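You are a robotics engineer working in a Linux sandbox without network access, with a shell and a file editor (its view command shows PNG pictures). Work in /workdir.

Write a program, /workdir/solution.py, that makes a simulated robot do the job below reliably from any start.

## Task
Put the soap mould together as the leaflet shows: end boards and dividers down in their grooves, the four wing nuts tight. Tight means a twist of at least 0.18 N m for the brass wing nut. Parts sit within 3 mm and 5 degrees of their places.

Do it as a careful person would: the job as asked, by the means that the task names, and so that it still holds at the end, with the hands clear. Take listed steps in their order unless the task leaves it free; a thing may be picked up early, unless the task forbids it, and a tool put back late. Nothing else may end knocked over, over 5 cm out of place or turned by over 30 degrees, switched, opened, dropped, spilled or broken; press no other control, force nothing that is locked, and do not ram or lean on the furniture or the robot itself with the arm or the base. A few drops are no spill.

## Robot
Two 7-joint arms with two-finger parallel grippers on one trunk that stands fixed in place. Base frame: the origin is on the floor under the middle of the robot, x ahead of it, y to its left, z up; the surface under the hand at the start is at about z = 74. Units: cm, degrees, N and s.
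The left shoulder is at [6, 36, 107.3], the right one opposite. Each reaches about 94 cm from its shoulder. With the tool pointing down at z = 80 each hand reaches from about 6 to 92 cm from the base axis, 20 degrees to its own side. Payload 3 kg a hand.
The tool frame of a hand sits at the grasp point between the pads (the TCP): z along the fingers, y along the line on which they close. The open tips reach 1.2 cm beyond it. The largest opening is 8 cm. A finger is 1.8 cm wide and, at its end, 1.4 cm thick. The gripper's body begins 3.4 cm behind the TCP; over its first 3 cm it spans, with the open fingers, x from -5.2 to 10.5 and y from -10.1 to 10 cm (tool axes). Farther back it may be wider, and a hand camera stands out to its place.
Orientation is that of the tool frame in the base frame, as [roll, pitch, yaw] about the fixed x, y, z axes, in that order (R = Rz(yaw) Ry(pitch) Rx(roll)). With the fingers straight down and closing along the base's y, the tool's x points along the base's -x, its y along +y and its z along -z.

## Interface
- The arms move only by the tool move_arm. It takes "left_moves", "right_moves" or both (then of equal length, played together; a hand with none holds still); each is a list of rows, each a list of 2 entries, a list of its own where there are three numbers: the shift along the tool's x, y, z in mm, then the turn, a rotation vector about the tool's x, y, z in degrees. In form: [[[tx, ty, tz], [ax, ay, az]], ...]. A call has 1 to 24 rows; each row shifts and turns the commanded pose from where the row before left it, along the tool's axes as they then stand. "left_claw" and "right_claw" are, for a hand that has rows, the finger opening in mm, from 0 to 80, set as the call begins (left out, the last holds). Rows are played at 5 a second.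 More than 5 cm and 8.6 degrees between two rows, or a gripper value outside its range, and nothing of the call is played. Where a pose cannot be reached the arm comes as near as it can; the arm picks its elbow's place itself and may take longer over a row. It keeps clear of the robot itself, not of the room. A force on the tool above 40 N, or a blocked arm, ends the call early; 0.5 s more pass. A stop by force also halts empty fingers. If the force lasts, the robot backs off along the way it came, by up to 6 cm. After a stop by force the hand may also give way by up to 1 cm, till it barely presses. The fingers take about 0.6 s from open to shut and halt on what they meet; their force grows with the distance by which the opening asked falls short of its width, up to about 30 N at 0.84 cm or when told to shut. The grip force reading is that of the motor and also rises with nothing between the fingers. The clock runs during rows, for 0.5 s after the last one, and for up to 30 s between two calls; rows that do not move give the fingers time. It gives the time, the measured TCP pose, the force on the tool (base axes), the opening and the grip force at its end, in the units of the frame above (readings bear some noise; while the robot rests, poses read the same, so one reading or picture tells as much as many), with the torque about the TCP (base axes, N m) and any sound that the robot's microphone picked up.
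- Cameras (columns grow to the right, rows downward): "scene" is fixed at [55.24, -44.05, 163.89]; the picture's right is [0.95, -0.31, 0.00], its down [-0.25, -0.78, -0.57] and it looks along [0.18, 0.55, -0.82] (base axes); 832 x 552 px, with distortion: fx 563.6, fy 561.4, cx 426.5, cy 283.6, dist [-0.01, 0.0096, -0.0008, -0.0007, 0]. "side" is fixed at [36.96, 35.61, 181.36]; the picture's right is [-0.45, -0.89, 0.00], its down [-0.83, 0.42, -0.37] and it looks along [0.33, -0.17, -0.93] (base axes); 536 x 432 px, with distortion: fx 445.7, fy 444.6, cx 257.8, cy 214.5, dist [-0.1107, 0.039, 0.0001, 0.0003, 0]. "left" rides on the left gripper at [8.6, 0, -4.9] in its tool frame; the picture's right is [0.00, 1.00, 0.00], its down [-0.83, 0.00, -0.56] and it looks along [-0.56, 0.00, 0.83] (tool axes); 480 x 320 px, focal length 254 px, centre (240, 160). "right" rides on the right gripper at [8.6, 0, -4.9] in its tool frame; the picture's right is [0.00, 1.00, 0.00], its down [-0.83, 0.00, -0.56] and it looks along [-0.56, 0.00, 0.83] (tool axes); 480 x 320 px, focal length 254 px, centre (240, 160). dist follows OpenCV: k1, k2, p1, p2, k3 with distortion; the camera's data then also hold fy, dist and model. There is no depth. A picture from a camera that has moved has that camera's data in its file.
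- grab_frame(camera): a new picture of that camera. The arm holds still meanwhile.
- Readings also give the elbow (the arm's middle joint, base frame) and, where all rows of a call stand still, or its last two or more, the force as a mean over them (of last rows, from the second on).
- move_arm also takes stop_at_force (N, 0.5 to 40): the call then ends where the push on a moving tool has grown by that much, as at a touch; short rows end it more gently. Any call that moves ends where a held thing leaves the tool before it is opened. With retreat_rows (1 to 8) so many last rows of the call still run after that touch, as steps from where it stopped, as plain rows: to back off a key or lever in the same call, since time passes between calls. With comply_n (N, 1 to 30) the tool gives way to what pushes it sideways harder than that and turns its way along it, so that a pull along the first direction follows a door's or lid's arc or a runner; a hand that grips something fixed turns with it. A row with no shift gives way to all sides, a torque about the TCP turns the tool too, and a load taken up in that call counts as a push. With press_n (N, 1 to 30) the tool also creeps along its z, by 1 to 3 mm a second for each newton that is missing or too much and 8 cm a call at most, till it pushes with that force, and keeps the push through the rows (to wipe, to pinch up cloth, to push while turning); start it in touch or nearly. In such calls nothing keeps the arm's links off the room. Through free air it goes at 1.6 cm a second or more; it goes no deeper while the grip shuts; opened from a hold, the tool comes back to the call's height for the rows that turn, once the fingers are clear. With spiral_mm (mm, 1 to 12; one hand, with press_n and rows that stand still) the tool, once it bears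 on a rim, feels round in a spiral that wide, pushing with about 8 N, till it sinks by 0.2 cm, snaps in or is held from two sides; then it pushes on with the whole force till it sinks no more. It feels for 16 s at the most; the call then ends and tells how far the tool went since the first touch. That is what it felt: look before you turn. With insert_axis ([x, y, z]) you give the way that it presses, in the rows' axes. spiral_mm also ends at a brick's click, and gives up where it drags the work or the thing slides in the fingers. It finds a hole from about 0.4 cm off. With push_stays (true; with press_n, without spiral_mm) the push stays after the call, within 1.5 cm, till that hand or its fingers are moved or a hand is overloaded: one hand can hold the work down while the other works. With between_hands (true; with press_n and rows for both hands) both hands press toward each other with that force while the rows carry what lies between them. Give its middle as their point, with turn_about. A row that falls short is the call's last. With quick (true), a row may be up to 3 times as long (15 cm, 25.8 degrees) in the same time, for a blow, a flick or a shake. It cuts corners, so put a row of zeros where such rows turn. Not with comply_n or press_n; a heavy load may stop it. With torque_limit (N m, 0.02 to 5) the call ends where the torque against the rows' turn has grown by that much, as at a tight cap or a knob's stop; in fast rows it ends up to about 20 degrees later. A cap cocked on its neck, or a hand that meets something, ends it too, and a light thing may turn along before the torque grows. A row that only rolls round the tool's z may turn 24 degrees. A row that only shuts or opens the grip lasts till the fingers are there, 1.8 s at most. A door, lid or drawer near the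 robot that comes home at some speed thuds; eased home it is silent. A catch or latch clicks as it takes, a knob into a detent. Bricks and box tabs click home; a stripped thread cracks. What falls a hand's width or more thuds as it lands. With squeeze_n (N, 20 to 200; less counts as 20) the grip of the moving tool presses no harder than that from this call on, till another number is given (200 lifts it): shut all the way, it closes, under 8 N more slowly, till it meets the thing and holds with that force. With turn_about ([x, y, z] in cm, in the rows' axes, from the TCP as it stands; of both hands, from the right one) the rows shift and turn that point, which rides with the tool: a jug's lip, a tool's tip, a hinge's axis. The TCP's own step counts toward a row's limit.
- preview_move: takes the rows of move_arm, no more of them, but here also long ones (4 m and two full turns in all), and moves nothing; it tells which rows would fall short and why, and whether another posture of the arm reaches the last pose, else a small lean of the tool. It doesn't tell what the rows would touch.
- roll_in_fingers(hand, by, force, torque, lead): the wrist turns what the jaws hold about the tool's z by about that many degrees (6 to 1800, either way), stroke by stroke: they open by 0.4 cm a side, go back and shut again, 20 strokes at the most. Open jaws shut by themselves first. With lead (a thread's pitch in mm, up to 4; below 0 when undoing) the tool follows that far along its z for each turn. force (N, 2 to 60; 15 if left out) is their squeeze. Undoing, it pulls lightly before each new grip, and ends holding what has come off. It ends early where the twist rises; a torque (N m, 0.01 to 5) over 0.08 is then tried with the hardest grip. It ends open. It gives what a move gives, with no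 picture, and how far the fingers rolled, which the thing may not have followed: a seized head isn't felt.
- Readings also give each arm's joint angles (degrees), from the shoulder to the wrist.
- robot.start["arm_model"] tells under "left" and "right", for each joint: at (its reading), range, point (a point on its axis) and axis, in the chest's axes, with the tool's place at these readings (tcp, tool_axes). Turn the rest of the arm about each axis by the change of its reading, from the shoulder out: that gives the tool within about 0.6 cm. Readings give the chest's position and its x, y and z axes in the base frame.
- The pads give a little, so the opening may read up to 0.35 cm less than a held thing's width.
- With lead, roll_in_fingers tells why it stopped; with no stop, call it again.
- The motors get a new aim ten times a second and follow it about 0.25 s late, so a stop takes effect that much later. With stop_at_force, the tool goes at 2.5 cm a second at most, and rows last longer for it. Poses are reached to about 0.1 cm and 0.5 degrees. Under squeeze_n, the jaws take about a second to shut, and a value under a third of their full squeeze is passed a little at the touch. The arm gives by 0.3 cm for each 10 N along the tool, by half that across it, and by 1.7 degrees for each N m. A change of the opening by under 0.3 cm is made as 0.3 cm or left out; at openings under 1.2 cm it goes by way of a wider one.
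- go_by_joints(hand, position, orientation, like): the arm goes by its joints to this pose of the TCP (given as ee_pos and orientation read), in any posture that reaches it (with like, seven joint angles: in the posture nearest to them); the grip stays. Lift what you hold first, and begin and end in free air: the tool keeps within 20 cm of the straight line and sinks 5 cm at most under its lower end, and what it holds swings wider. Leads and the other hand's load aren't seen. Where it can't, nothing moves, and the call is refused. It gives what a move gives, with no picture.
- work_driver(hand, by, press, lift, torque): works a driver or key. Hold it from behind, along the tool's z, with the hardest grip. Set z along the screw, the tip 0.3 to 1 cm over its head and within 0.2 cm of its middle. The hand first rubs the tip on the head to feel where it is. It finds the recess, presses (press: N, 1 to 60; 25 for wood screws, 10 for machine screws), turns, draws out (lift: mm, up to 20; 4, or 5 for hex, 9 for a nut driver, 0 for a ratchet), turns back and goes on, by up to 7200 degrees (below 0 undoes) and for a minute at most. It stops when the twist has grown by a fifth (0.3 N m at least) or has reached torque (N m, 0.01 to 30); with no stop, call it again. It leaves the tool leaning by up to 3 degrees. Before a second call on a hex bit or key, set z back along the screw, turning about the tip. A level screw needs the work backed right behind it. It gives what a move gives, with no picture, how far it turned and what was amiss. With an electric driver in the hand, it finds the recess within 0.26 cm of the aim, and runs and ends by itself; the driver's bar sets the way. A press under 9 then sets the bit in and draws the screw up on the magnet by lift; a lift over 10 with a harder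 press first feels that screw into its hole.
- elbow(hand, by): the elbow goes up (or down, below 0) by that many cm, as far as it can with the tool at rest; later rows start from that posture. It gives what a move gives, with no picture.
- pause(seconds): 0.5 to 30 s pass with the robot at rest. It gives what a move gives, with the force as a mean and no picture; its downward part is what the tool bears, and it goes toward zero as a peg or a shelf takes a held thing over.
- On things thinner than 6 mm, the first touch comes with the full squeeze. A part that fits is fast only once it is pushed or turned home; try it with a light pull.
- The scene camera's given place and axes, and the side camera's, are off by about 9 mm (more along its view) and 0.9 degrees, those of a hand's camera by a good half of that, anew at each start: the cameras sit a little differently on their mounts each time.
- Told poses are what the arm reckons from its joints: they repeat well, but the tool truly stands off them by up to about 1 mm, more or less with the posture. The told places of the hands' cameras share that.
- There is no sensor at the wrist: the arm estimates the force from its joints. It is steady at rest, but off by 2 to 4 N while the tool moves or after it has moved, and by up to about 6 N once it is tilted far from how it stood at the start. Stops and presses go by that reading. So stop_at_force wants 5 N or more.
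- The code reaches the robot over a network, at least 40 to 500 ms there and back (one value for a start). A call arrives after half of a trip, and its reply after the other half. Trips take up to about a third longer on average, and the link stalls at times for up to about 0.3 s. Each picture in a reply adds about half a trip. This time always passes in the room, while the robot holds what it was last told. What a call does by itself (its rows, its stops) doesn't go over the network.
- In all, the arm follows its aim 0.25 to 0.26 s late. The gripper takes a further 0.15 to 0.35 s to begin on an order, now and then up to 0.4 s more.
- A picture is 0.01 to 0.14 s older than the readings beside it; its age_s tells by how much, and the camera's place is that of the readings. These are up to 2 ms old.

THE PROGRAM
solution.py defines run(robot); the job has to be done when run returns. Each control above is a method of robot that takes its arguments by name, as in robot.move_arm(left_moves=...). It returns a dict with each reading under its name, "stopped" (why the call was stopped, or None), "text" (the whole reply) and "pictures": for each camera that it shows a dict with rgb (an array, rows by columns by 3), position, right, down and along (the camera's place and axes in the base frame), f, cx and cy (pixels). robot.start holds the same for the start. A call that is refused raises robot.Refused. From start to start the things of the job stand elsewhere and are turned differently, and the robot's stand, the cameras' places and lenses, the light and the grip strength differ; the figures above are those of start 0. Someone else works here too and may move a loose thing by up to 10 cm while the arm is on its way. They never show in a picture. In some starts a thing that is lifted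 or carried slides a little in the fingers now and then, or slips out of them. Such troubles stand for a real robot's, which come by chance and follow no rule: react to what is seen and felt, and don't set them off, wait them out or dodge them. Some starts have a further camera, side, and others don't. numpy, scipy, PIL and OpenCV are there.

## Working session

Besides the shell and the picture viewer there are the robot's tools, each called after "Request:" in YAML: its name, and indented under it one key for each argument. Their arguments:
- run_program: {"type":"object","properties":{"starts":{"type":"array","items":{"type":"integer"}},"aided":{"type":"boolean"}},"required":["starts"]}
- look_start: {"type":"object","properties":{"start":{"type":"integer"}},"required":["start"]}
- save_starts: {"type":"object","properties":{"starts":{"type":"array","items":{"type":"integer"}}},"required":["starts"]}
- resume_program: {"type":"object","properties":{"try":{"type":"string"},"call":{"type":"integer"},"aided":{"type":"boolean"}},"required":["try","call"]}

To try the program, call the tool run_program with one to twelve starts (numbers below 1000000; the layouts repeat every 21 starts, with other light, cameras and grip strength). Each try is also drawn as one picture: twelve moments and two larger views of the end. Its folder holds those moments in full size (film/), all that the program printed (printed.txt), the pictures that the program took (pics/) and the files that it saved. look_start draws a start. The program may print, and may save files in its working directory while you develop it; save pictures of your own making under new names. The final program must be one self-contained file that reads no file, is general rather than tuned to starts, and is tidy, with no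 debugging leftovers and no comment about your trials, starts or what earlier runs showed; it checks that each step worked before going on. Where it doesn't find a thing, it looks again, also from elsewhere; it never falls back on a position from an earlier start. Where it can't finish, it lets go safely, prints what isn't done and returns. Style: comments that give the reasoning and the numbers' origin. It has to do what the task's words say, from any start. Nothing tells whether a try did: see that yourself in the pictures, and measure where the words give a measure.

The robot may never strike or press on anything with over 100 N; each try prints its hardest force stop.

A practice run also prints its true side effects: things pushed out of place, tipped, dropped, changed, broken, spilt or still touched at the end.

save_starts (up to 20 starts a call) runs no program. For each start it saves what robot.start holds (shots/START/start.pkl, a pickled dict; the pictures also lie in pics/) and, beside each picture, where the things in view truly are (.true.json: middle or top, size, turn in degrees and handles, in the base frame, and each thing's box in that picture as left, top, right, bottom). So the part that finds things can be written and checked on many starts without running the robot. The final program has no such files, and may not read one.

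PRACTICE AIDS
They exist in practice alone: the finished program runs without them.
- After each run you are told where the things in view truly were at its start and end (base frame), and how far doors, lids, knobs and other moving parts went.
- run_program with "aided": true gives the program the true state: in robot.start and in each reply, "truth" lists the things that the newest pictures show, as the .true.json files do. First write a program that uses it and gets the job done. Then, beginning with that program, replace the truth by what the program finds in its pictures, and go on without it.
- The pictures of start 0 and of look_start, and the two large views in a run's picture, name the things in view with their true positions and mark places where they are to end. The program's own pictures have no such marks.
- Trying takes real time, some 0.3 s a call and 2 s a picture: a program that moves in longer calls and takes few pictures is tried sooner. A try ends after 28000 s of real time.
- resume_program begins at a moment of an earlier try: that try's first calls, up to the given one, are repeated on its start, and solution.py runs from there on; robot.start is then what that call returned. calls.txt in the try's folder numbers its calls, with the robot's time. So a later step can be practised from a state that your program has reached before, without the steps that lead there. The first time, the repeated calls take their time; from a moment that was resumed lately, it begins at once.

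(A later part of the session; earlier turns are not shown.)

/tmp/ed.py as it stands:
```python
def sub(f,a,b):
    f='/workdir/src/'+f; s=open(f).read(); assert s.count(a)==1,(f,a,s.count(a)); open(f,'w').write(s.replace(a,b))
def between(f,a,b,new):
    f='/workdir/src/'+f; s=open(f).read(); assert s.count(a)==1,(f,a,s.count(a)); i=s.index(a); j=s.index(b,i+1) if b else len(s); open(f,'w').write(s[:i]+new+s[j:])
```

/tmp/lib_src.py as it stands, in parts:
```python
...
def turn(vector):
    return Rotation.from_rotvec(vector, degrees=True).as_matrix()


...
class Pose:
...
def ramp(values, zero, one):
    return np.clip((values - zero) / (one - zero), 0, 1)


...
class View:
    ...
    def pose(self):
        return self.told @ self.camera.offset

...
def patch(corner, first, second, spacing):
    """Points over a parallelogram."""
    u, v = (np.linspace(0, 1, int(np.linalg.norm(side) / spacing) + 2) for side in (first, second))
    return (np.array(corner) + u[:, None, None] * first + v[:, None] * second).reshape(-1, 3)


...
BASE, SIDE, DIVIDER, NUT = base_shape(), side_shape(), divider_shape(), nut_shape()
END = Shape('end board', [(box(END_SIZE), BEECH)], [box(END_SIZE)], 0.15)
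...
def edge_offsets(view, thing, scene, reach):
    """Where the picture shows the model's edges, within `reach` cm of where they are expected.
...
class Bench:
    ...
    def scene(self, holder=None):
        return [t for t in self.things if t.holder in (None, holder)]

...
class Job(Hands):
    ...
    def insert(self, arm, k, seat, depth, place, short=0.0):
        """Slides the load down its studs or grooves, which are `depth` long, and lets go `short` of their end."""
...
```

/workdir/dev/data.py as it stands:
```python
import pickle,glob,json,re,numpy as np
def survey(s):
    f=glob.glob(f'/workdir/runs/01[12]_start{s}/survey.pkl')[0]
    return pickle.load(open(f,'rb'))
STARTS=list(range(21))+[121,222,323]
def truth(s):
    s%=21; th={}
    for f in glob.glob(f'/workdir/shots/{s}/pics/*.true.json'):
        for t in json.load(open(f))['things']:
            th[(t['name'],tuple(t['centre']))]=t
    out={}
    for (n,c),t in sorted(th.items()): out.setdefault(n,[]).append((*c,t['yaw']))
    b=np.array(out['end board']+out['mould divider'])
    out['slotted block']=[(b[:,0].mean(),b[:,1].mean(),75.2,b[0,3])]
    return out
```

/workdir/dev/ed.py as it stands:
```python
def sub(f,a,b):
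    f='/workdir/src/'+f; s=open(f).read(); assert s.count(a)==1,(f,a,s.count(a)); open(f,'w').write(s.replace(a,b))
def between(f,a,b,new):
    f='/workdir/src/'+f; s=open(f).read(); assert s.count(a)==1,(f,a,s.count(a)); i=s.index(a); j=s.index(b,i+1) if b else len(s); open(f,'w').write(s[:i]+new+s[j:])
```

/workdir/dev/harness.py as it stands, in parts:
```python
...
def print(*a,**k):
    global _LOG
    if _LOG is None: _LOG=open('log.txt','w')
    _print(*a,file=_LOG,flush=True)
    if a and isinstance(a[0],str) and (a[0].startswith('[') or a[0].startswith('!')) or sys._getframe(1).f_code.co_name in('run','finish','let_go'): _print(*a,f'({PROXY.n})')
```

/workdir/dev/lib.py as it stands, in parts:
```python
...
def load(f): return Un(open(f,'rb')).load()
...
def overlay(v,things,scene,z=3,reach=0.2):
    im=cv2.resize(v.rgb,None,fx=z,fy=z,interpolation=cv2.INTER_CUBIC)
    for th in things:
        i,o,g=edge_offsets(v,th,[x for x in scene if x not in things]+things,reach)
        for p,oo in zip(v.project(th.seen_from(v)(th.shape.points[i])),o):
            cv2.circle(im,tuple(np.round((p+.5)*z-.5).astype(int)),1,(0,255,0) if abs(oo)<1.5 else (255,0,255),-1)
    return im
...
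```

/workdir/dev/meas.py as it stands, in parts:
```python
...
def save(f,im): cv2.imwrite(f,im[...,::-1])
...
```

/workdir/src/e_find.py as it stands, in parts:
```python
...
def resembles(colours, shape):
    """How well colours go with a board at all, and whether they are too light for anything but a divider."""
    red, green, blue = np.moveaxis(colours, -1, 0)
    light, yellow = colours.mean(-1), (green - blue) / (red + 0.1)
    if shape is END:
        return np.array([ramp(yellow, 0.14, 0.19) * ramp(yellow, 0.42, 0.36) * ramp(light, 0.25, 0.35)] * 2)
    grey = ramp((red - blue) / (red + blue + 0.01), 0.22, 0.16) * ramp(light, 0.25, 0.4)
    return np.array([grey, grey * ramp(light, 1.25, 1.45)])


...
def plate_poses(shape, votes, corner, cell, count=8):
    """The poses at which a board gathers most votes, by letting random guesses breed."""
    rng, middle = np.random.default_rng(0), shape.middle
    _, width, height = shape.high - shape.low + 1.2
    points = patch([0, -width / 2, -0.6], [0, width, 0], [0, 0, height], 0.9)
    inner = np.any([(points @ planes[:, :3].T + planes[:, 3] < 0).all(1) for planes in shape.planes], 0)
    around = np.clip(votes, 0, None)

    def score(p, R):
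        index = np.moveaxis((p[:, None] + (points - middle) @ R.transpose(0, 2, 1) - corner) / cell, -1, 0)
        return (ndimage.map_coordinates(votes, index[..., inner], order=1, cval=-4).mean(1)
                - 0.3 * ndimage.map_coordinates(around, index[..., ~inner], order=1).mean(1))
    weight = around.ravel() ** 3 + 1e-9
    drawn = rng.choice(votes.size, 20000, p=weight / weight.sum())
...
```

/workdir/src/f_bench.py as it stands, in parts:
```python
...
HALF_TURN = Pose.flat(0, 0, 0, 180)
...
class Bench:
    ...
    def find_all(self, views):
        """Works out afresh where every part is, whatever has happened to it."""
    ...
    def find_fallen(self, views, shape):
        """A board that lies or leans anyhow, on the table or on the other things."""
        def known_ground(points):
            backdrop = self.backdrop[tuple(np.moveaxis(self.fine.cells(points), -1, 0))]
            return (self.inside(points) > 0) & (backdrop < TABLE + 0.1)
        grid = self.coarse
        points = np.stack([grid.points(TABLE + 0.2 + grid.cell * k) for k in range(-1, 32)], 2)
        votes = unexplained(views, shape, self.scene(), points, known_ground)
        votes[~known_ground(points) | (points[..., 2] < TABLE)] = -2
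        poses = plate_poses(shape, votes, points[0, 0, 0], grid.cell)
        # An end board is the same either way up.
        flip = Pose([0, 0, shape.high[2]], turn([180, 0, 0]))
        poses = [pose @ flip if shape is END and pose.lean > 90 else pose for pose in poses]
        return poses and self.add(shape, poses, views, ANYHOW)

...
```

```bash
cd /workdir; cat dev/harness.py; cat dev/lib.py | head -120; ls runs/050_start1015 runs/050_start1017 | grep -v '^v_\|^fit_' ; grep -n "side" runs/050_start1015/printed.txt | head; cat dev/py
```

```text
# ================= dev harness
import pickle,sys,os,time,io
np.set_printoptions(precision=2,suppress=True,linewidth=200)
class Proxy:
    def __init__(s,robot,n=0): s.r=robot; s.n=n; s.start=robot.start; s.Refused=robot.Refused; s.clock=0; s.truth={}
    def __getattr__(s,k):
        f=getattr(s.r,k)
        def g(**kw):
            s.n+=1; out=f(**kw); s.clock=out.get('clock',s.clock); s.last=out
            if k=='move_arm': s.lastmove=out
            return out
        return g
SHAPES=dict(BASE=BASE,SIDE=SIDE,END=END,DIVIDER=DIVIDER,NUT=NUT,BLOCK=BLOCK)
class Pk(pickle.Pickler):
    def persistent_id(s,o):
        if isinstance(o,Proxy): return 'robot'
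        if isinstance(o,Shape): return [k for k,v in SHAPES.items() if v is o][0]
        if isinstance(o,type) and globals().get(o.__name__) is o and o.__module__==__name__: return 'class:'+o.__name__
        if isinstance(o,Grid): return 'grid:%r'%o.cell
class Un(pickle.Unpickler):
    def persistent_load(s,i):
        if i=='robot': return PROXY
        if i.startswith('class:'): return globals()[i[6:]]
        if i.startswith('grid:'): return Grid(float(i[5:]))
        return SHAPES[i]
def dump(o,f):
    with open(f,'wb') as fh: Pk(fh).dump(o)
def load(f): return Un(open(f,'rb')).load()
def checkpoint(job,tag=''):
    dump((job,PROXY.n),f'state_{PROXY.n}.pkl'); print(f'[checkpoint {PROXY.n} t={PROXY.clock}] {tag}')
def begin(robot,state=None):
    global PROXY
    PROXY=Proxy(robot)
    if state:
        job,PROXY.n=load(state); return job
    return Job(PROXY)
import traceback
VERBOSE=True; OVERLAY=True; DUMP=True
def pstr(p): return f'{p.p} r{turn_vector(p.R if p.R[2,2]>-0.3 else p.R@np.diag([-1.,1,-1]))}'
_play=Arm.play
def play(self,poses,claw=None,**o):
    ok=_play(self,poses,claw,**o)
    if VERBOSE: print(f'{PROXY.n} t{PROXY.clock} {self.name[0]} {sys._getframe(1).f_code.co_name}<{sys._getframe(2).f_code.co_name} n{len(poses)} p{self.pose.p} e{self.pose.p-poses[-1].p} F{self.force} Tz{self.torque[2]} o{self.opening} q{self.joints.round().astype(int).tolist()}'.replace(', ',',')+(f' STOP {self.stopped[:70]}' if self.stopped else '')+''.join(' SOUND '+l for l in PROXY.lastmove['text'].split('\n') if 'sound' in l.lower() or 'hear' in l.lower()))
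    if ok and self.pose.distance(poses[-1])>0.7: print('SHORT',self.joints,PROXY.lastmove['text'][:700])
    return ok
Arm.play=play
_fit=fit
def fit(things,views,scene,freedom=STANDING,reaches=TRACKING):
    if len(views)==1 and DUMP:
        v=views[0]; v2=object.__new__(View); v2.__dict__={k:x for k,x in v.__dict__.items() if k not in('colours','materials','clear','dbg')}
        v2.rgb=None; blob=io.BytesIO(); Pk(blob).dump((things,v2,scene,freedom,reaches))
        if not hasattr(v,'saved'): v.saved=PROXY.n; v.count=0; cv2.imwrite(f'v_{v.saved:04d}.png',v.rgb[...,::-1])
        open(f'v_{v.saved:04d}_{v.count}.pkl','wb').write(blob.getvalue()); v.count+=1
    before=things[0].pose; sh=_fit(things,views,scene,freedom,reaches); t=things[0]
    if len(views)==1:
        if VERBOSE: print(f'    fit {t.shape.name}{"+%d"%(len(things)-1) if len(things)>1 else ""} {"held" if t.holder else ""} share {sh:.2f} {pstr(t.pose)} d{t.pose.p-before.p} {turn_vector(t.pose.R@before.R.T)}')
        if OVERLAY:
            v=views[0]
            if not hasattr(v,'dbg'): v.dbg=cv2.resize(v.rgb,None,fx=2,fy=2,interpolation=cv2.INTER_CUBIC); v.num=PROXY.n
            for th in things:
                i,o,g=edge_offsets(v,th,[x for x in scene if x not in things]+things,0.2)
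                for p,oo in zip(v.project(th.seen_from(v)(th.shape.points[i])),o):
                    cv2.circle(v.dbg,tuple(np.round((p+.5)*2-.5).astype(int)),1,(0,255,0) if abs(oo)<1.5 else (255,0,255),-1)
            cv2.imwrite(f'fit_{v.num:04d}.jpg',v.dbg[...,::-1])
    return sh
_find_all=Bench.find_all
def find_all(self,views):
    strip=[]
    for v in views:
        v2=object.__new__(View); v2.__dict__={k:x for k,x in v.__dict__.items() if k not in('colours','materials','clear','dbg')}; strip.append(v2)
    dump((strip,self),f'survey_{PROXY.n}.pkl'); t0=time.process_time()
    try: _find_all(self,views)
    finally: print(f'survey {PROXY.n} took {time.process_time()-t0:.1f}',[(t.shape.name,t.seat,t.middle.round(1).tolist()) for t in self.things])
Bench.find_all=find_all
def _wrap(name):
    f=getattr(Job,name)
    def g(self,*a,**k):
        print(f'== {name} {PROXY.n} t={PROXY.clock}',[x.shape.name if isinstance(x,Thing) else x.name if isinstance(x,(Arm,Shape)) else x for x in a if isinstance(x,(Thing,Arm,int,Shape))])
        if name in('mount_sides','insert_boards','fit_nuts','survey') and PROXY.n>5: dump((self,PROXY.n),f'state_{PROXY.n}.pkl')
        return f(self,*a,**k)
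    setattr(Job,name,g)
for _n in 'move_board insert_board make_room survey slide find_mould mount_sides insert_boards fit_nuts take insert move_nut start_thread screw_down let_go'.split(): _wrap(_n)
_print=print; _LOG=None
def print(*a,**k):
    global _LOG
    if _LOG is None: _LOG=open('log.txt','w')
    _print(*a,file=_LOG,flush=True)
    if a and isinstance(a[0],str) and (a[0].startswith('[') or a[0].startswith('!')) or sys._getframe(1).f_code.co_name in('run','finish','let_go'): _print(*a,f'({PROXY.n})')
import glob,sys,time,pickle
sys.path.insert(0,'/workdir/dev')
_src=''.join(open(f).read() for f in sorted(glob.glob('/workdir/src/*.py')))
open('/tmp/lib_src.py','w').write(_src)
exec(compile(_src,'/tmp/lib_src.py','exec'))
from data import *
np.set_printoptions(precision=3,suppress=True,linewidth=160)
from PIL import Image
cals=pickle.load(open('/workdir/dev/cals.pkl','rb'))
def cam(s,h):
    c=Camera(); p,R,w=cals[s,h]; c.offset=Pose(p,R); c.white=w; c.seated=True; return c
def sviews(s):
    d=survey(s); out=[]
    for h in('left','right'):
        c=cam(s,h); out+=[View(p,c,o) for p,o in d[h]]
    return out
def true_things(s):
    T=truth(s); o=[]
    x,y,z,a=T['mould base'][0]; o.append(Thing(BASE,Pose.flat(x,y,TABLE,a)))
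    for x,y,z,a in T['mould side']: o.append(Thing(SIDE,Pose.flat(x,y,TABLE,a)))
    x,y,z,a=T['slotted block'][0]; o.append(Thing(BLOCK,Pose.flat(x,y,TABLE,a)))
    for x,y,z,a in T['end board']: o.append(Thing(END,Pose.flat(x,y,TABLE+.8,a)))
    for x,y,z,a in T['mould divider']: o.append(Thing(DIVIDER,Pose.flat(x,y,TABLE+.8,a)))
    for x,y,z,a in T['brass wing nut']: o.append(Thing(NUT,lying_nut(x,y,a)))
    return o
class FakeArm:
    def __init__(s,name):
        d=survey(0)['start']; s.name=name; s.load=None
        s.kinematics=Kinematics(d['arm_model'][name],Pose(d['chest position'],np.array(d['chest axes']).T))
def true_bench(s):
    import os
    f=f'/tmp/table_{s}.pkl'; b=Bench()
    if not os.path.exists(f):
        b.find_table(sviews(s)); pickle.dump((b.front,b.right,b.left,b.backdrop),open(f,'wb'))
    b.front,b.right,b.left,b.backdrop=pickle.load(open(f,'rb'))
    b.things=true_things(s)
    return b
def draw(b,extra=(),scale=4):
    g=b.fine; im=np.full((int(66*scale),int(150*scale),3),120,np.uint8)
    P=lambda p:np.round((np.array([88-p[...,1],112-p[...,0]]).T)*scale).astype(np.int32)
    bd=cv2.resize(np.uint8((b.backdrop>74.1)|(b.inside(g.xy)<=0))[::-1,::-1],im.shape[1::-1]); im[bd>0]=60
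    for pts,col in extra: cv2.polylines(im,[P(np.array(pts))],True,col,1)
    for t in b.things:
        for so in t.solids(): cv2.fillConvexPoly(im,cv2.convexHull(P(so)),{'base':(90,50,40),'side':(230,180,120),'wing nut':(255,230,0),'slotted block':(70,40,30)}.get(t.shape.name,(255,255,255)))
    return im
SHAPES=dict(BASE=BASE,SIDE=SIDE,END=END,DIVIDER=DIVIDER,NUT=NUT,BLOCK=BLOCK)
class Un(pickle.Unpickler):
    def persistent_load(s,i):
        if i=='robot': return None
        if i.startswith('class:'): return globals()[i[6:]]
        if i.startswith('grid:'): return Grid(float(i[5:]))
        return SHAPES[i]
def load(f): return Un(open(f,'rb')).load()
def replay(run,n,k=0):
    things,v,scene,freedom,reaches=load(f'/workdir/runs/{run}/v_{n:04d}_{k}.pkl')
    v.rgb=cv2.imread(f'/workdir/runs/{run}/v_{n:04d}.png')[...,::-1].copy()
    return things,v,scene,freedom,reaches
def overlay(v,things,scene,z=3,reach=0.2):
    im=cv2.resize(v.rgb,None,fx=z,fy=z,interpolation=cv2.INTER_CUBIC)
    for th in things:
        i,o,g=edge_offsets(v,th,[x for x in scene if x not in things]+things,reach)
        for p,oo in zip(v.project(th.seen_from(v)(th.shape.points[i])),o):
            cv2.circle(im,tuple(np.round((p+.5)*z-.5).astype(int)),1,(0,255,0) if abs(oo)<1.5 else (255,0,255),-1)
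    return im
def pstr(p): return f'{p.p} r{turn_vector(p.R if p.R[2,2]>-0.3 else p.R@np.diag([-1.,1,-1]))}'
class Dry(Job):
    """Plans without a robot."""
    def __init__(s,b): s.bench=b; s.arms=s.left,s.right=[FakeArm('left'),FakeArm('right')]; s.tight=set(); s.unfinished=[]
def assemble(b,x,y,yaw,boards=True):
    b.base.pose=standing(x,y,yaw)
    for k,t in enumerate(b.all(SIDE)): t.seat=k; t.pose=b.base.pose@side_seat(k)
    if boards:
        for k,t in list(zip((0,5),b.all(END)))+list(zip((1,2,3,4),b.all(DIVIDER))): t.seat=k; t.pose=b.base.pose@board_seat(k)
    return b
runs/050_start1015:
calls.txt
film
film.png
log.txt
pics
printed.txt
solution.py
state_148.pkl
state_187.pkl
state_189.pkl
state_228.pkl
state_230.pkl
state_270.pkl
state_272.pkl
state_313.pkl
state_315.pkl
state_355.pkl
state_357.pkl
state_395.pkl
state_397.pkl
state_42.pkl
state_437.pkl
state_439.pkl
state_480.pkl
state_482.pkl
state_522.pkl
state_524.pkl
state_53.pkl
state_563.pkl
state_93.pkl
survey_187.pkl
survey_228.pkl
survey_270.pkl
survey_313.pkl
survey_355.pkl
survey_395.pkl
survey_42.pkl
survey_437.pkl
survey_480.pkl
survey_522.pkl
survey_563.pkl
survey_93.pkl

runs/050_start1017:
calls.txt
film
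film.png
log.txt
pics
printed.txt
solution.py
state_179.pkl
state_219.pkl
state_221.pkl
state_261.pkl
state_263.pkl
state_303.pkl
state_305.pkl
state_344.pkl
state_346.pkl
state_384.pkl
state_386.pkl
state_426.pkl
state_428.pkl
state_43.pkl
state_469.pkl
state_471.pkl
state_511.pkl
state_513.pkl
state_551.pkl
state_553.pkl
state_593.pkl
survey_219.pkl
survey_261.pkl
survey_303.pkl
survey_344.pkl
survey_384.pkl
survey_426.pkl
survey_43.pkl
survey_469.pkl
survey_511.pkl
survey_551.pkl
survey_593.pkl
2:Looking again: a side was not found. (145)
3:Looking again: a side was not found. (187)
4:Looking again: a side was not found. (228)
5:Looking again: a side was not found. (270)
6:Looking again: a side was not found. (313)
7:Looking again: a side was not found. (355)
8:Looking again: a side was not found. (395)
9:Looking again: a side was not found. (437)
10:Looking again: a side was not found. (480)
11:Looking again: a side was not found. (522)
#!/bin/bash
# dev/py : run stdin with lib loaded
cd /workdir; { echo "import sys; sys.path.insert(0,'/workdir/dev'); from lib import *"; cat; } > /tmp/_t$$.py; python3 /tmp/_t$$.py "$@"
```

```bash
cd /workdir; sed -n 1,189p src/c_view.py
```

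```text
# ---------------------------------------------------------------- pictures
MATERIALS = ('beech top', 'board top', 'brass', 'filled')


class Camera:
    """What differs from start to start in a hand camera: its seat and its colour cast."""

    def __init__(self):
        self.offset, self.seated = Pose(), False
        self.white = np.ones(3, np.float32)

    def calibrate(self, views):
        """Finds the seat at which the table's grain lines up between the views.

        Returns the number of patches that then agree to a pixel.
        """
        # Most of what the views show is the grey table.
        colour = np.median(np.concatenate([v.rgb[v.over_table()] for v in views]), 0)
        self.white = (colour / colour.mean()).astype(np.float32)
        origins, axes = np.array([v.told.p for v in views]), np.array([v.told.R for v in views])
        x = np.zeros(6)
        # The seat is off by up to 1.5 cm, so two views differ by up to 3 cm at first.
        for reach, scales in ((3.0, (8.0, 3.0, 1.0)), (0.5, (1.0, 0.5)), (0.4, (0.5,))):
            index, rays = self.matches(views, reach)
            if len(index) < 30:
                return 0

            def misfit(x):
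                origin = origins[index] + axes[index] @ x[:3]
                ray = np.einsum('nkij,nkj->nki', axes[index], rays @ turn(x[3:]).T)
                depth = (TABLE - origin[..., 2]) / ray[..., 2]
                hit = origin + depth[..., None] * ray
                return (hit[:, 0, :2] - hit[:, 1, :2]) * views[0].f / depth.mean(1, keepdims=True)

            for scale in np.repeat(scales, 3):
                weight = 1 / (1 + (misfit(x) ** 2).sum(1, keepdims=True) / scale ** 2)
                x = least_squares(lambda x: (weight * misfit(x)).ravel(), x, max_nfev=3).x
            self.offset = Pose(x[:3], turn(x[3:]))
        self.seated = True
        for view in views:
            del view.clear
        return int((np.linalg.norm(misfit(x), axis=1) < 1.0).sum())

    @staticmethod
    def matches(views, reach, cell=0.125, patch=40):
        """Pairs of views and the two rays on which they see one patch of bare table."""
        grid = Grid(cell)
        grains = []
        for view in views:
            bare = cv2.erode(np.float32(is_grey(view.colours) & view.clear), np.ones((7, 7)))
            grey = np.log(view.colours.mean(2) + 0.06) * bare
            fine, coarse = (cv2.GaussianBlur(grey, (0, 0), s) / (cv2.GaussianBlur(bare, (0, 0), s) + 1e-4)
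                            for s in (0.8, 5.0))
            grain = np.dstack([np.clip(fine - coarse, -0.05, 0.05) * bare, bare])
            grains.append(view.sample(grain, grid.points(TABLE)))
        pad = int(reach / cell)
        index, rays = [], []
        for row in range(pad, grid.shape[0] - patch - pad, patch):
            for column in range(pad, grid.shape[1] - patch - pad, patch):
                inner = np.s_[row:row + patch, column:column + patch]
                outer = np.s_[row - pad:row + patch + pad, column - pad:column + patch + pad]
                middle = grid.point(np.array([row, column]) + (patch - 1) / 2, TABLE)
                seeing = [k for k, grain in enumerate(grains) if grain[inner][..., 1].mean() > 0.7]
                for i, j in itertools.combinations(seeing, 2):
                    score = cv2.matchTemplate(grains[j][outer][..., 0], grains[i][inner][..., 0],
                                              cv2.TM_CCOEFF_NORMED)
                    peak = np.array(np.unravel_index(score.argmax(), score.shape))
                    if score.max() < 0.2 or peak.min() == 0 or peak.max() == 2 * pad:
                        continue
                    r, c = peak
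                    shift = peak - pad + [vertex(*score[r - 1:r + 2, c]), vertex(*score[r, c - 1:c + 2])]
                    places = middle, middle + np.append(cell * shift, 0)
                    index.append((i, j))
                    rays.append([views[k].rays(views[k].project(p)) for k, p in zip((i, j), places)])
        return np.array(index), np.array(rays)


def is_grey(colours):
    red, _, blue = np.moveaxis(cv2.GaussianBlur(colours, (0, 0), 1.5), -1, 0)
    return (np.abs(red - blue) < 0.06 * (red + blue)) & (red > 0.3 * np.median(red))


def ramp(values, zero, one):
    return np.clip((values - zero) / (one - zero), 0, 1)


def vertex(before, at, after):
    """Where the parabola through three samples peaks, from the middle one."""
    return 0.5 * (after - before) / np.maximum(2 * at - before - after, 1e-9)


class Grid:
    """Cells over the table; rows run along x and columns along y."""

    LOW, HIGH = np.array([46.0, -62.0]), np.array([112.0, 88.0])

    def __init__(self, cell):
        self.cell = cell
        self.shape = tuple(((self.HIGH - self.LOW) / cell).astype(int))
        self.xy = self.LOW + cell * np.moveaxis(np.indices(self.shape, np.float32), 0, -1)

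    def point(self, index, z):
        return np.append(self.LOW + self.cell * np.asarray(index), z)

    def cells(self, points):
        return np.clip(np.round((points[..., :2] - self.LOW) / self.cell), 0, np.array(self.shape) - 1).astype(np.int32)

    def points(self, z):
        return np.dstack([self.xy, np.full(self.shape, z)])


def finger_solids(opening):
    """Corner points, in the tool frame, of each finger's pad and of its link."""
    pad = [(0.0, 1.25), (1.4, 1.25), (0.0, -0.75), (1.55, -0.75)]
    link = [(0.8, -0.6), (1.6, -0.6), (1.9, -3.5), (3.6, -3.5)]
    return [np.array([[x, side * (opening / 2 + y), z] for x in (-0.95, 0.95) for y, z in outline])
            for side in (1, -1) for outline in (pad, link)]


class View:
    def __init__(self, picture, camera, opening):
        self.rgb, self.camera, self.opening = picture['rgb'], camera, opening
        u, _, vt = np.linalg.svd(np.array([picture['right'], picture['down'], picture['along']]).T)
        self.told = Pose(picture['position'], u @ vt)
        self.tool = self.told @ MOUNT.inverse()
        self.f = picture['f']
        # OpenCV counts from the middle of the first pixel.
        self.centre = np.array([picture['cx'], picture['cy']]) - 0.5
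        self.size = np.array(self.rgb.shape[1::-1])

    @property
    def pose(self):
        return self.told @ self.camera.offset

    def rays(self, pixels):
        return np.concatenate([(pixels - self.centre) / self.f, np.ones(pixels.shape[:-1] + (1,))], -1)

    def on_plane(self, rays, z):
        pose = self.pose
        rays = rays @ pose.R.T
        return pose.p + rays * ((z - pose.p[2]) / np.minimum(rays[..., 2:], -1e-3))

    def project(self, points):
        local = self.pose.inverse()(points)
        return self.centre + self.f * local[..., :2] / np.maximum(local[..., 2:], 0.5)

    def sample(self, image, points):
        """The image's values at a 2D array of places; zero outside the picture."""
        return cv2.remap(image, self.project(points).astype(np.float32), None, cv2.INTER_LINEAR)

    @cached_property
    def colours(self):
        """White-balanced, with the bare table at 1 whatever the exposure."""
        colours = self.rgb / self.camera.white
        table = colours[is_grey(colours) & self.over_table()]
        # The exposure puts the table at 100 to 180; 130 stands in where little of it shows.
        return colours / np.float32(np.median(table) if len(table) > 3000 else 130)

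    @cached_property
    def materials(self):
        """For each pixel, how surely it shows each of MATERIALS; and last, whether it is clear."""
        colours = cv2.GaussianBlur(self.colours, (0, 0), 0.7)
        red, green, blue = np.moveaxis(colours, -1, 0)
        # The limits lie between the ranges measured on the parts: yellow is 0 on the table,
        # 0.06 to 0.18 on walnut, 0.2 to 0.28 on beech and over 0.3 on brass.
        light, yellow, warm = colours.mean(2), (green - blue) / (red + 0.1), (red - green) / (red + 0.1)
        beech_top = ramp(light, 0.85, 1.05) * ramp(yellow, 0.1, 0.16) * ramp(yellow, 0.38, 0.32)
        board_top = np.maximum(beech_top, ramp(light, 1.15, 1.5))
        brass = ramp(yellow, 0.17, 0.31)
        filled = np.maximum(ramp(warm, 0.05, 0.12), ramp(light, 1.25, 1.45))
        return np.dstack([beech_top, board_top, brass, filled, np.ones_like(red)]) * self.clear[..., None]

    def over_table(self):
        """The pixels that point at the middle of the table, in front of the leaflet."""
        pixels = np.stack(np.meshgrid(*map(np.arange, self.size)), -1)
        x, y, _ = np.moveaxis(self.on_plane(self.rays(pixels), TABLE), -1, 0)
        return self.clear & (x > 62) & (x < 93) & (y > -48) & (y < 62)

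    @cached_property
    def clear(self):
        """The pixels that the fingers leave free."""
        mask = np.ones(self.rgb.shape[:2], np.uint8)
        for corners in finger_solids(self.opening):
            outline = cv2.convexHull(np.round(self.project(self.tool(corners))).astype(np.int32))
            cv2.fillConvexPoly(mask, outline, 0)
        # Until the camera's seat is known, the fingers may stand 30 pixels off.
        return cv2.erode(mask, np.ones((5, 5) if self.camera.seated else (61, 61))) > 0
```

```bash
cd /workdir; cat runs/050_start1015/printed.txt | tail -30 | cut -c1-400; dev/lg 050_start1015 42 54 200; dev/lg 050_start1017 170 180 200
```

```text
Looking again: the left arm did not get to [68.3  7.7 88.4]: stopped in row 8 (left hand): the held thing left the tool; the commanded pose is now the measured one. (49)
Looking again: a side was not found. (145)
Looking again: a side was not found. (187)
Looking again: a side was not found. (228)
Looking again: a side was not found. (270)
Looking again: a side was not found. (313)
Looking again: a side was not found. (355)
Looking again: a side was not found. (395)
Looking again: a side was not found. (437)
Looking again: a side was not found. (480)
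Looking again: a side was not found. (522)
Looking again: a side was not found. (563)
Not done: 1 side(s) not in place, 2 end board(s) not in place, 4 divider(s) not in place, 4 wing nut(s) not tight. (566)
== mount_sides 42 t=59.9 []
== take 42 t=59.9 ['left', 'side']
43 t75.9 l t<close_on n12 p[78.04 37. 84.53] e[0.05 0.02 0.08] F[0.6 1.3 1.2] Tz0.01 o3.64
 fit side share 1.00 [78. 36.94 73.91] r[0. 0. 7.87] d[0.01 -0.04 -0.04] [0. 0. 0.03]
45 t77.0 l m<close_on n1 p[78.07 36.92 82.53] e[0.08 -0.02 0.12] F[-0.3 -0.4 2.2] Tz-0.05 o3.64
46 t79.7 l m<lower n10 p[78.06 36.93 78.46] e[0.07 -0.01 0.05] F[0.3 -0.3 2.3] Tz-0.02 o3.64
47 t82.0 l grip<close_on n6 p[78.07 36.93 78.48] e[0.07 -0.01 0.07] F[0.8 -0.3 2.8] Tz-0.02 o2.4
 fit side held share 1.00 [0.05 -0.02 4.56] r[0. -0.06 -0.14] d[-0.03 -0.02 -0.] [0. 0. -0.14]
== insert 48 t=82.0 ['left', 1]
49 t84.5 l t<over_mould n20 p[75.98 30.65 88.67] e[7.69 22.99 0.24] F[-0.2 1.3 0.7] Tz-0.01 o0.0 STOP row 8 (left hand): the held thing left the tool; the comman SOUND heard: thud
Looking again: the left arm did not get to [68.3 7.7 88.4]: row 8 (left hand): the held thing left the tool; the commanded pose is now the measured one.
== let_go 49 t=84.5 []
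51 t86.7 l grip<let_go n4 p[75.99 30.61 88.69] e[0.02 -0.01 0.02] F[0. 1.1 1.] Tz-0.03 o3.6
52 t88.0 l m<let_go n3 p[75.98 30.63 91.79] e[0.01 0.01 -0.01] F[-0.7 0.5 0.3] Tz-0.12 o3.6
== survey 53 t=88.0 [5]
54 t90.4 l park<use n8 p[61.92 55.99 100.05] e[-0.08 -0.01 0.05] F[-0.2 -0.1 0.9] Tz-0.12 o3.6
171 t307.8 l m<close_on n1 p[80.93 36.84 82.47] e[-0.02 0.03 0.] F[0.2 0.3 -0.1] Tz-0.13 o3.61
172 t310.5 l m<lower n10 p[80.9 36.85 78.49] e[-0.05 0.04 0.02] F[0.5 -0.4 -0.6] Tz-0.04 o3.61
173 t312.7 l grip<close_on n6 p[80.9 36.86 78.51] e[-0.05 0.05 0.04] F[0.1 0.6 0.3] Tz-0.17 o2.39
 fit side held share 0.95 [0.01 0.02 4.61] r[0.18 0. 179.98] d[-0.02 0.02 0.04] [-0. 0.04 -0.02]
== insert 174 t=312.7 ['left', 0]
175 t315.0 l t<over_mould n20 p[78.55 31.89 88.62] e[12.57 26.67 0.17] F[0.1 -0.1 -0.2] Tz-0.09 o0.0 STOP row 7 (left hand): the held thing left the tool; the comman
Looking again: the left arm did not get to [66. 5.2 88.5]: row 7 (left hand): the held thing left the tool; the commanded pose is now the measured one.
== let_go 175 t=315.0 []
177 t317.0 l grip<let_go n4 p[78.55 31.85 88.64] e[0.01 -0.04 -0.02] F[-0.3 -0.2 -0.8] Tz-0.1 o3.61
178 t318.2 l m<let_go n3 p[78.52 31.9 91.83] e[-0.02 0.01 0.03] F[0. 0.2 -0.8] Tz-0.18 o3.61
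== survey 179 t=318.2 [0]
180 t323.4 l park<use n22 p[61.86 55.88 99.91] e[-0.14 -0.12 -0.09] F[0.1 -0.5 -1.8] Tz-0.01 o3.61
```

```bash
cd /workdir; ls runs/050_start1015/film; python3 -c "
from PIL import Image
import glob
ims=[]
for r in ('1015','1017'):
    f=sorted(glob.glob(f'runs/050_start{r}/film/*'))
    print(f[-3:])
    ims.append(Image.open([x for x in f if 'scene' in x or True][-3]))
print([i.size for i in ims])
W=sum(i.width for i in ims); im=Image.new('RGB',(W,max(i.height for i in ims))); x=0
for i in ims: im.paste(i,(x,0)); x+=i.width
im.save('/tmp/a.png')"
```

```text
00_0s.png
01_27s.png
02_76s.png
03_102s.png
04_157s.png
05_205s.png
06_291s.png
07_370s.png
08_513s.png
09_639s.png
10_833s.png
11_911s.png
['runs/050_start1015/film/09_639s.png', 'runs/050_start1015/film/10_833s.png', 'runs/050_start1015/film/11_911s.png']
['runs/050_start1017/film/09_753s.png', 'runs/050_start1017/film/10_841s.png', 'runs/050_start1017/film/11_974s.png']
[(640, 400), (640, 400)]
```

View /tmp/a.png

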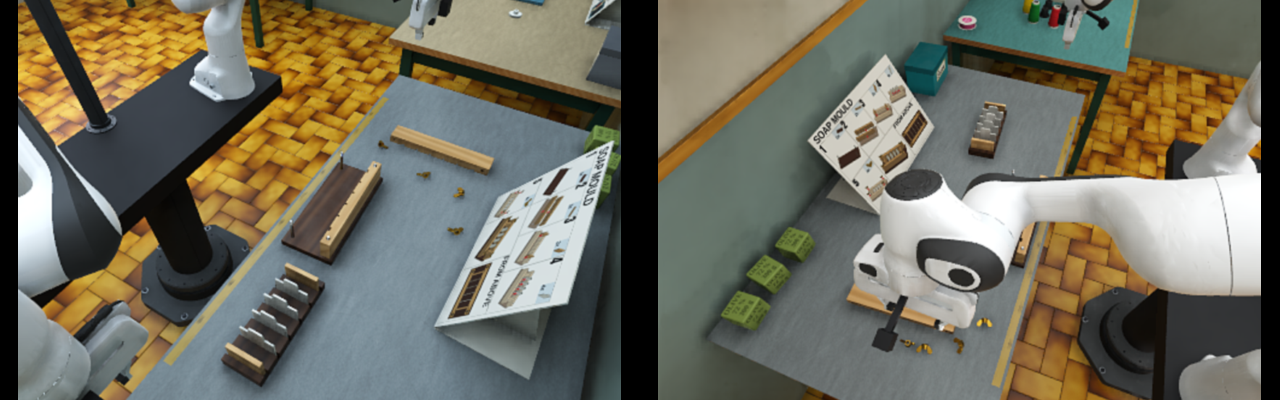

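```bash
cd /workdir; cp -r src /tmp/src_before_side; python3 - <<'E'
import sys; sys.path.insert(0,'/workdir/dev')
from ed import *
sub('src/e_find.py',"""    if shape is END:
        return np.array([ramp(yellow""","""    if shape is not DIVIDER:
        return np.array([ramp(yellow""")
sub('src/e_find.py',"""    _, width, height = shape.high - shape.low + 1.2
    points = patch([0, -width / 2, -0.6], [0, width, 0], [0, 0, height], 0.9)
""","""    # Points on its middle plane, and 6 mm beyond its edges.
    _, first, second = np.diag(shape.high - shape.low + 1.2)[np.argsort(shape.high - shape.low)]
    points = patch(middle - (first + second) / 2, first, second, 0.9)
""")
sub('src/f_bench.py',"""        # An end board is the same either way up.
        flip = Pose([0, 0, shape.high[2]], turn([180, 0, 0]))
        poses = [pose @ flip if shape is END and pose.lean > 90 else pose for pose in poses]
""","""        # Only a divider has a top, and only a side has two different faces.
        flip = Pose([0, 0, shape.high[2]], turn([0, 180, 0]))
        poses = [pose @ flip if shape is not DIVIDER and pose.lean > 90 else pose for pose in poses]
        poses += [pose @ HALF_TURN for pose in poses if shape is SIDE]
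""")
E
cat dev/x7.py; dev/py <<'E'
for r,n in (('1015',93),('1017',219),('1015',187)):
    views,b=load(f'/workdir/runs/050_start{r}/survey_{n}.pkl')
    b.find_all(views)
    t0=time.time(); t=b.find_fallen(views,SIDE); print(time.time()-t0, t and (t.middle,t.pose.R))
E
grep -i "side" runs/050_start1015/printed.txt | tail -3
```

```text
def run(robot):
    job=begin(robot); rng=np.random.default_rng(int(abs(robot.start['left_ee_pos'][0])*1000))
    try:
        job.survey(); job.mount_sides(); job.bring_base_near(END); b=job.bench
        boards=b.loose(END)+b.loose(DIVIDER); rng.shuffle(boards); ks={END:[0,5],DIVIDER:[1,2,3,4]}
        for n,board in enumerate(boards[:4]):
            k=ks[board.shape].pop(rng.integers(len(ks[board.shape])))
            plan=job.choose(board,top_grips(board.shape),[b.base.pose@board_seat(k)@w for w in (Pose(),HALF_TURN)],job.arms[::-1])
            if not plan: continue
            arm,grip,goal=plan; job.take(arm,board,grip)
            if n==0:
                seat=b.base.pose.inverse()@goal; job.insert(arm,k,seat,5.2,lambda v:job.between_grooves(arm,v,k)@Pose(R=seat.R)); continue
            top=arm.aim.at_height(arm.clear_height()); end=(goal@grip.pose).at_height(top.p[2]+.5)
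            path=line(arm.aim,top,2.5); nl=len(path); path+=line(top,end,twist=arm.twist_to(end))
            cut=[rng.integers(2,nl+1),rng.integers(nl,len(path)-2),len(path)-rng.integers(0,3)][3-n]
            arm.play(path[:cut]); at=arm.pose.p; arm.play(path[cut:cut+3]+[(path[cut:cut+3] or path)[-1]]*2,claw=1.6)
            print('! drop',board.shape.name,cut,nl,len(path),at)
            arm.load=arm.hold=board.holder=None; b.things.remove(board); arm.move(arm.aim.raised(8))
        job.survey(); checkpoint(job)
    except Exception: print(traceback.format_exc()[-500:])
  base [72.984  7.901 73.97 ] [0.96 0.47 0.5 ]
  add slotted block [ 66.443 -26.658  75.176] [0.91]
  add end board [ 66.523 -36.621  77.327] [0.99]
  add divider [ 66.479 -32.629  78.276] [0.94]
  add divider [ 66.442 -28.624  78.261] [0.92]
  add divider [ 66.396 -24.633  78.244] [0.92]
  add divider [ 66.377 -20.641  78.267] [0.92]
  add end board [ 66.307 -16.644  77.343] [0.94]
  add side [77.548 55.468 76.546] [0.86 0.77]
  add side [76.542 38.217 76.518] [0.11 0.12]
  add wing nut [87.175 26.718 74.623] [0.91 0.82 0.83 0.7  0.25]
  add wing nut [76.769 28.491 74.605] [0.85 0.73 0.75 0.52 0.32]
  add wing nut [90.385 14.371 74.543] [0.86 0.72 0.69 0.6  0.26]
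  add wing nut [71.354 25.556 74.533] [0.88 0.73 0.72 0.33 0.4 ]
  add side [ 65.263 -29.578  81.294] [0.03 0.03 0.26 0.19 0.17 0.21 0.17 0.08]
6.094648361206055 None
  base [61.283  5.205 73.991] [0.96 0.61 0.95]
  add side [56.567  5.213 78.412] [0.95]
  add slotted block [ 80.838 -28.072  75.181] [0.98]
  add end board [ 81.749 -38.008  77.363] [0.94]
  add divider [ 81.351 -34.037  78.271] [0.97]
  add divider [ 80.964 -30.048  78.269] [0.92]
  add divider [ 80.567 -26.064  78.271] [0.9]
  add divider [ 80.158 -22.083  78.272] [0.94]
  add end board [ 79.799 -18.098  77.364] [0.99]
  add side [79.622 41.202 76.639] [0.15 0.13]
  add wing nut [59.896 38.209 74.582] [0.97 0.81 0.8  0.47 0.48]
  add wing nut [63.883 45.604 74.6  ] [0.95 0.76 0.76 0.37 0.44]
  add wing nut [71.427 49.344 74.587] [0.98 0.81 0.81 0.45 0.43]
  add wing nut [75.706 49.578 75.125] [0.48 0.46 0.53 0.45 0.93]
  add side [100.074  17.476  76.248] [0.   0.   0.27 0.33 0.   0.17 0.   0.24]
4.794492721557617 None
  base [62.107  5.504 73.938] [0.92 0.93 0.65]
  add side [66.741  5.723 78.377] [0.97]
  add slotted block [ 66.441 -26.63   75.197] [0.87]
  add end board [ 66.528 -36.604  77.349] [0.99]
  add divider [ 66.472 -32.619  78.277] [0.92]
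  add divider [ 66.435 -28.623  78.263] [0.91]
  add divider [ 66.422 -24.615  78.261] [0.92]
  add divider [ 66.366 -20.609  78.259] [0.91]
  add end board [ 66.308 -16.608  77.354] [0.96]
  add side [76.581 37.563 76.549] [0.11 0.12]
  add wing nut [87.194 26.708 74.608] [0.9  0.84 0.85 0.71 0.3 ]
  add wing nut [76.782 28.499 74.609] [0.87 0.75 0.78 0.55 0.25]
  add wing nut [90.412 14.349 74.525] [0.87 0.7  0.75 0.63 0.34]
  add wing nut [61.86  33.9   74.561] [0.92 0.76 0.74 0.42 0.42]
  add side [55.994 -7.309 76.039] [0.07 0.05 0.08 0.16 0.1  0.12 0.   0.18]
5.917829751968384 None
Looking again: a side was not found. (522)
Looking again: a side was not found. (563)
Not done: 1 side(s) not in place, 2 end board(s) not in place, 4 divider(s) not in place, 4 wing nut(s) not tight. (566)Traceback (most recent call last):
  File "<stdin>", line 3, in <module>
  File "/workdir/dev/ed.py", line 2, in sub
    f='/workdir/src/'+f; s=open(f).read(); assert s.count(a)==1,(f,a,s.count(a)); open(f,'w').write(s.replace(a,b))
                           ~~~~^^^
FileNotFoundError: [Errno 2] No such file or directory: '/workdir/src/src/e_find.py'
```

```bash
cd /workdir; python3 - <<'E'
import sys; sys.path.insert(0,'/workdir/dev')
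from ed import *
sub('e_find.py',"""    if shape is END:
        return np.array([ramp(yellow""","""    if shape is not DIVIDER:
        return np.array([ramp(yellow""")
sub('e_find.py',"""    _, width, height = shape.high - shape.low + 1.2
    points = patch([0, -width / 2, -0.6], [0, width, 0], [0, 0, height], 0.9)
""","""    # Points on its middle plane, and 6 mm beyond its edges.
    _, first, second = np.diag(shape.high - shape.low + 1.2)[np.argsort(shape.high - shape.low)]
    points = patch(middle - (first + second) / 2, first, second, 0.9)
""")
sub('f_bench.py',"""        # An end board is the same either way up.
        flip = Pose([0, 0, shape.high[2]], turn([180, 0, 0]))
        poses = [pose @ flip if shape is END and pose.lean > 90 else pose for pose in poses]
""","""        # Only a divider has a top, and only a side has two different faces.
        flip = Pose([0, 0, shape.high[2]], turn([0, 180, 0]))
        poses = [pose @ flip if shape is not DIVIDER and pose.lean > 90 else pose for pose in poses]
        poses += [pose @ HALF_TURN for pose in poses if shape is SIDE]
""")
E
cat > /tmp/t1.py <<'E'
import io,contextlib
for r,n in (('1015',93),('1017',219),('1015',187)):
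    views,b=load(f'/workdir/runs/050_start{r}/survey_{n}.pkl')
    with contextlib.redirect_stdout(io.StringIO()): b.find_all(views)
    t0=time.time(); t=b.find_fallen(views,SIDE); print(time.time()-t0, t and (t.middle,t.pose.R))
E
dev/py < /tmp/t1.py
```

```text
  add side [77.213 39.578 75.161] [0.63 0.55 0.63 0.63 0.55 0.63 0.63 0.54 0.63 0.59 0.63 0.63 0.6  0.63 0.64 0.59]
12.78636360168457 (array([77.213, 39.578, 75.161]), array([[-1.   , -0.003, -0.006],
       [ 0.006,  0.   , -1.   ],
       [ 0.003, -1.   , -0.   ]]))
  add side [80.775 42.082 75.214] [0.66 0.75 0.66 0.75 0.75 0.58 0.66 0.75 0.75 0.66 0.75 0.66 0.66 0.64 0.75 0.66]
11.8323233127594 (array([80.775, 42.082, 75.214]), array([[-0.998,  0.   ,  0.069],
       [-0.069, -0.006, -0.998],
       [ 0.   , -1.   ,  0.006]]))
  add side [77.209 39.591 75.155] [0.57 0.56 0.56 0.57 0.57 0.57 0.57 0.56 0.56 0.57 0.57 0.56 0.56 0.6  0.56 0.57]
11.540820360183716 None
```

```bash
cd /workdir; cat > /tmp/t1.py <<'E'
import io,contextlib
rows=[]
for r,n in (('1015',93),('1017',219)):
    views,b=load(f'/workdir/runs/050_start{r}/survey_{n}.pkl')
    with contextlib.redirect_stdout(io.StringIO()): b.find_all(views); t=b.find_fallen(views,SIDE)
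    ims=[]
    for k,v in enumerate(views):
        i,o,g=edge_offsets(v,t,b.scene(),0.2)
        if len(i)>20: print(k,len(i),(np.abs(o)<1.5).mean().round(2)); ims.append((len(i),overlay(v,[t],b.scene(),z=2)))
    ims.sort(key=lambda x:-x[0]); rows.append(np.hstack([i for _,i in ims[:2]]))
Image.fromarray(np.vstack(rows)).resize((1440,960)).save('/tmp/a.png')
E
dev/py < /tmp/t1.py
```

```text
1 56 0.93
8 154 0.48
9 44 0.95
10 87 0.54
11 105 0.59
12 28 1.0
13 56 0.57
14 37 0.92
15 179 0.76
16 190 0.43
8 127 0.9
9 36 0.94
10 104 0.75
11 107 0.62
12 44 0.45
13 76 0.83
14 95 0.54
15 126 0.83
16 132 0.8
```

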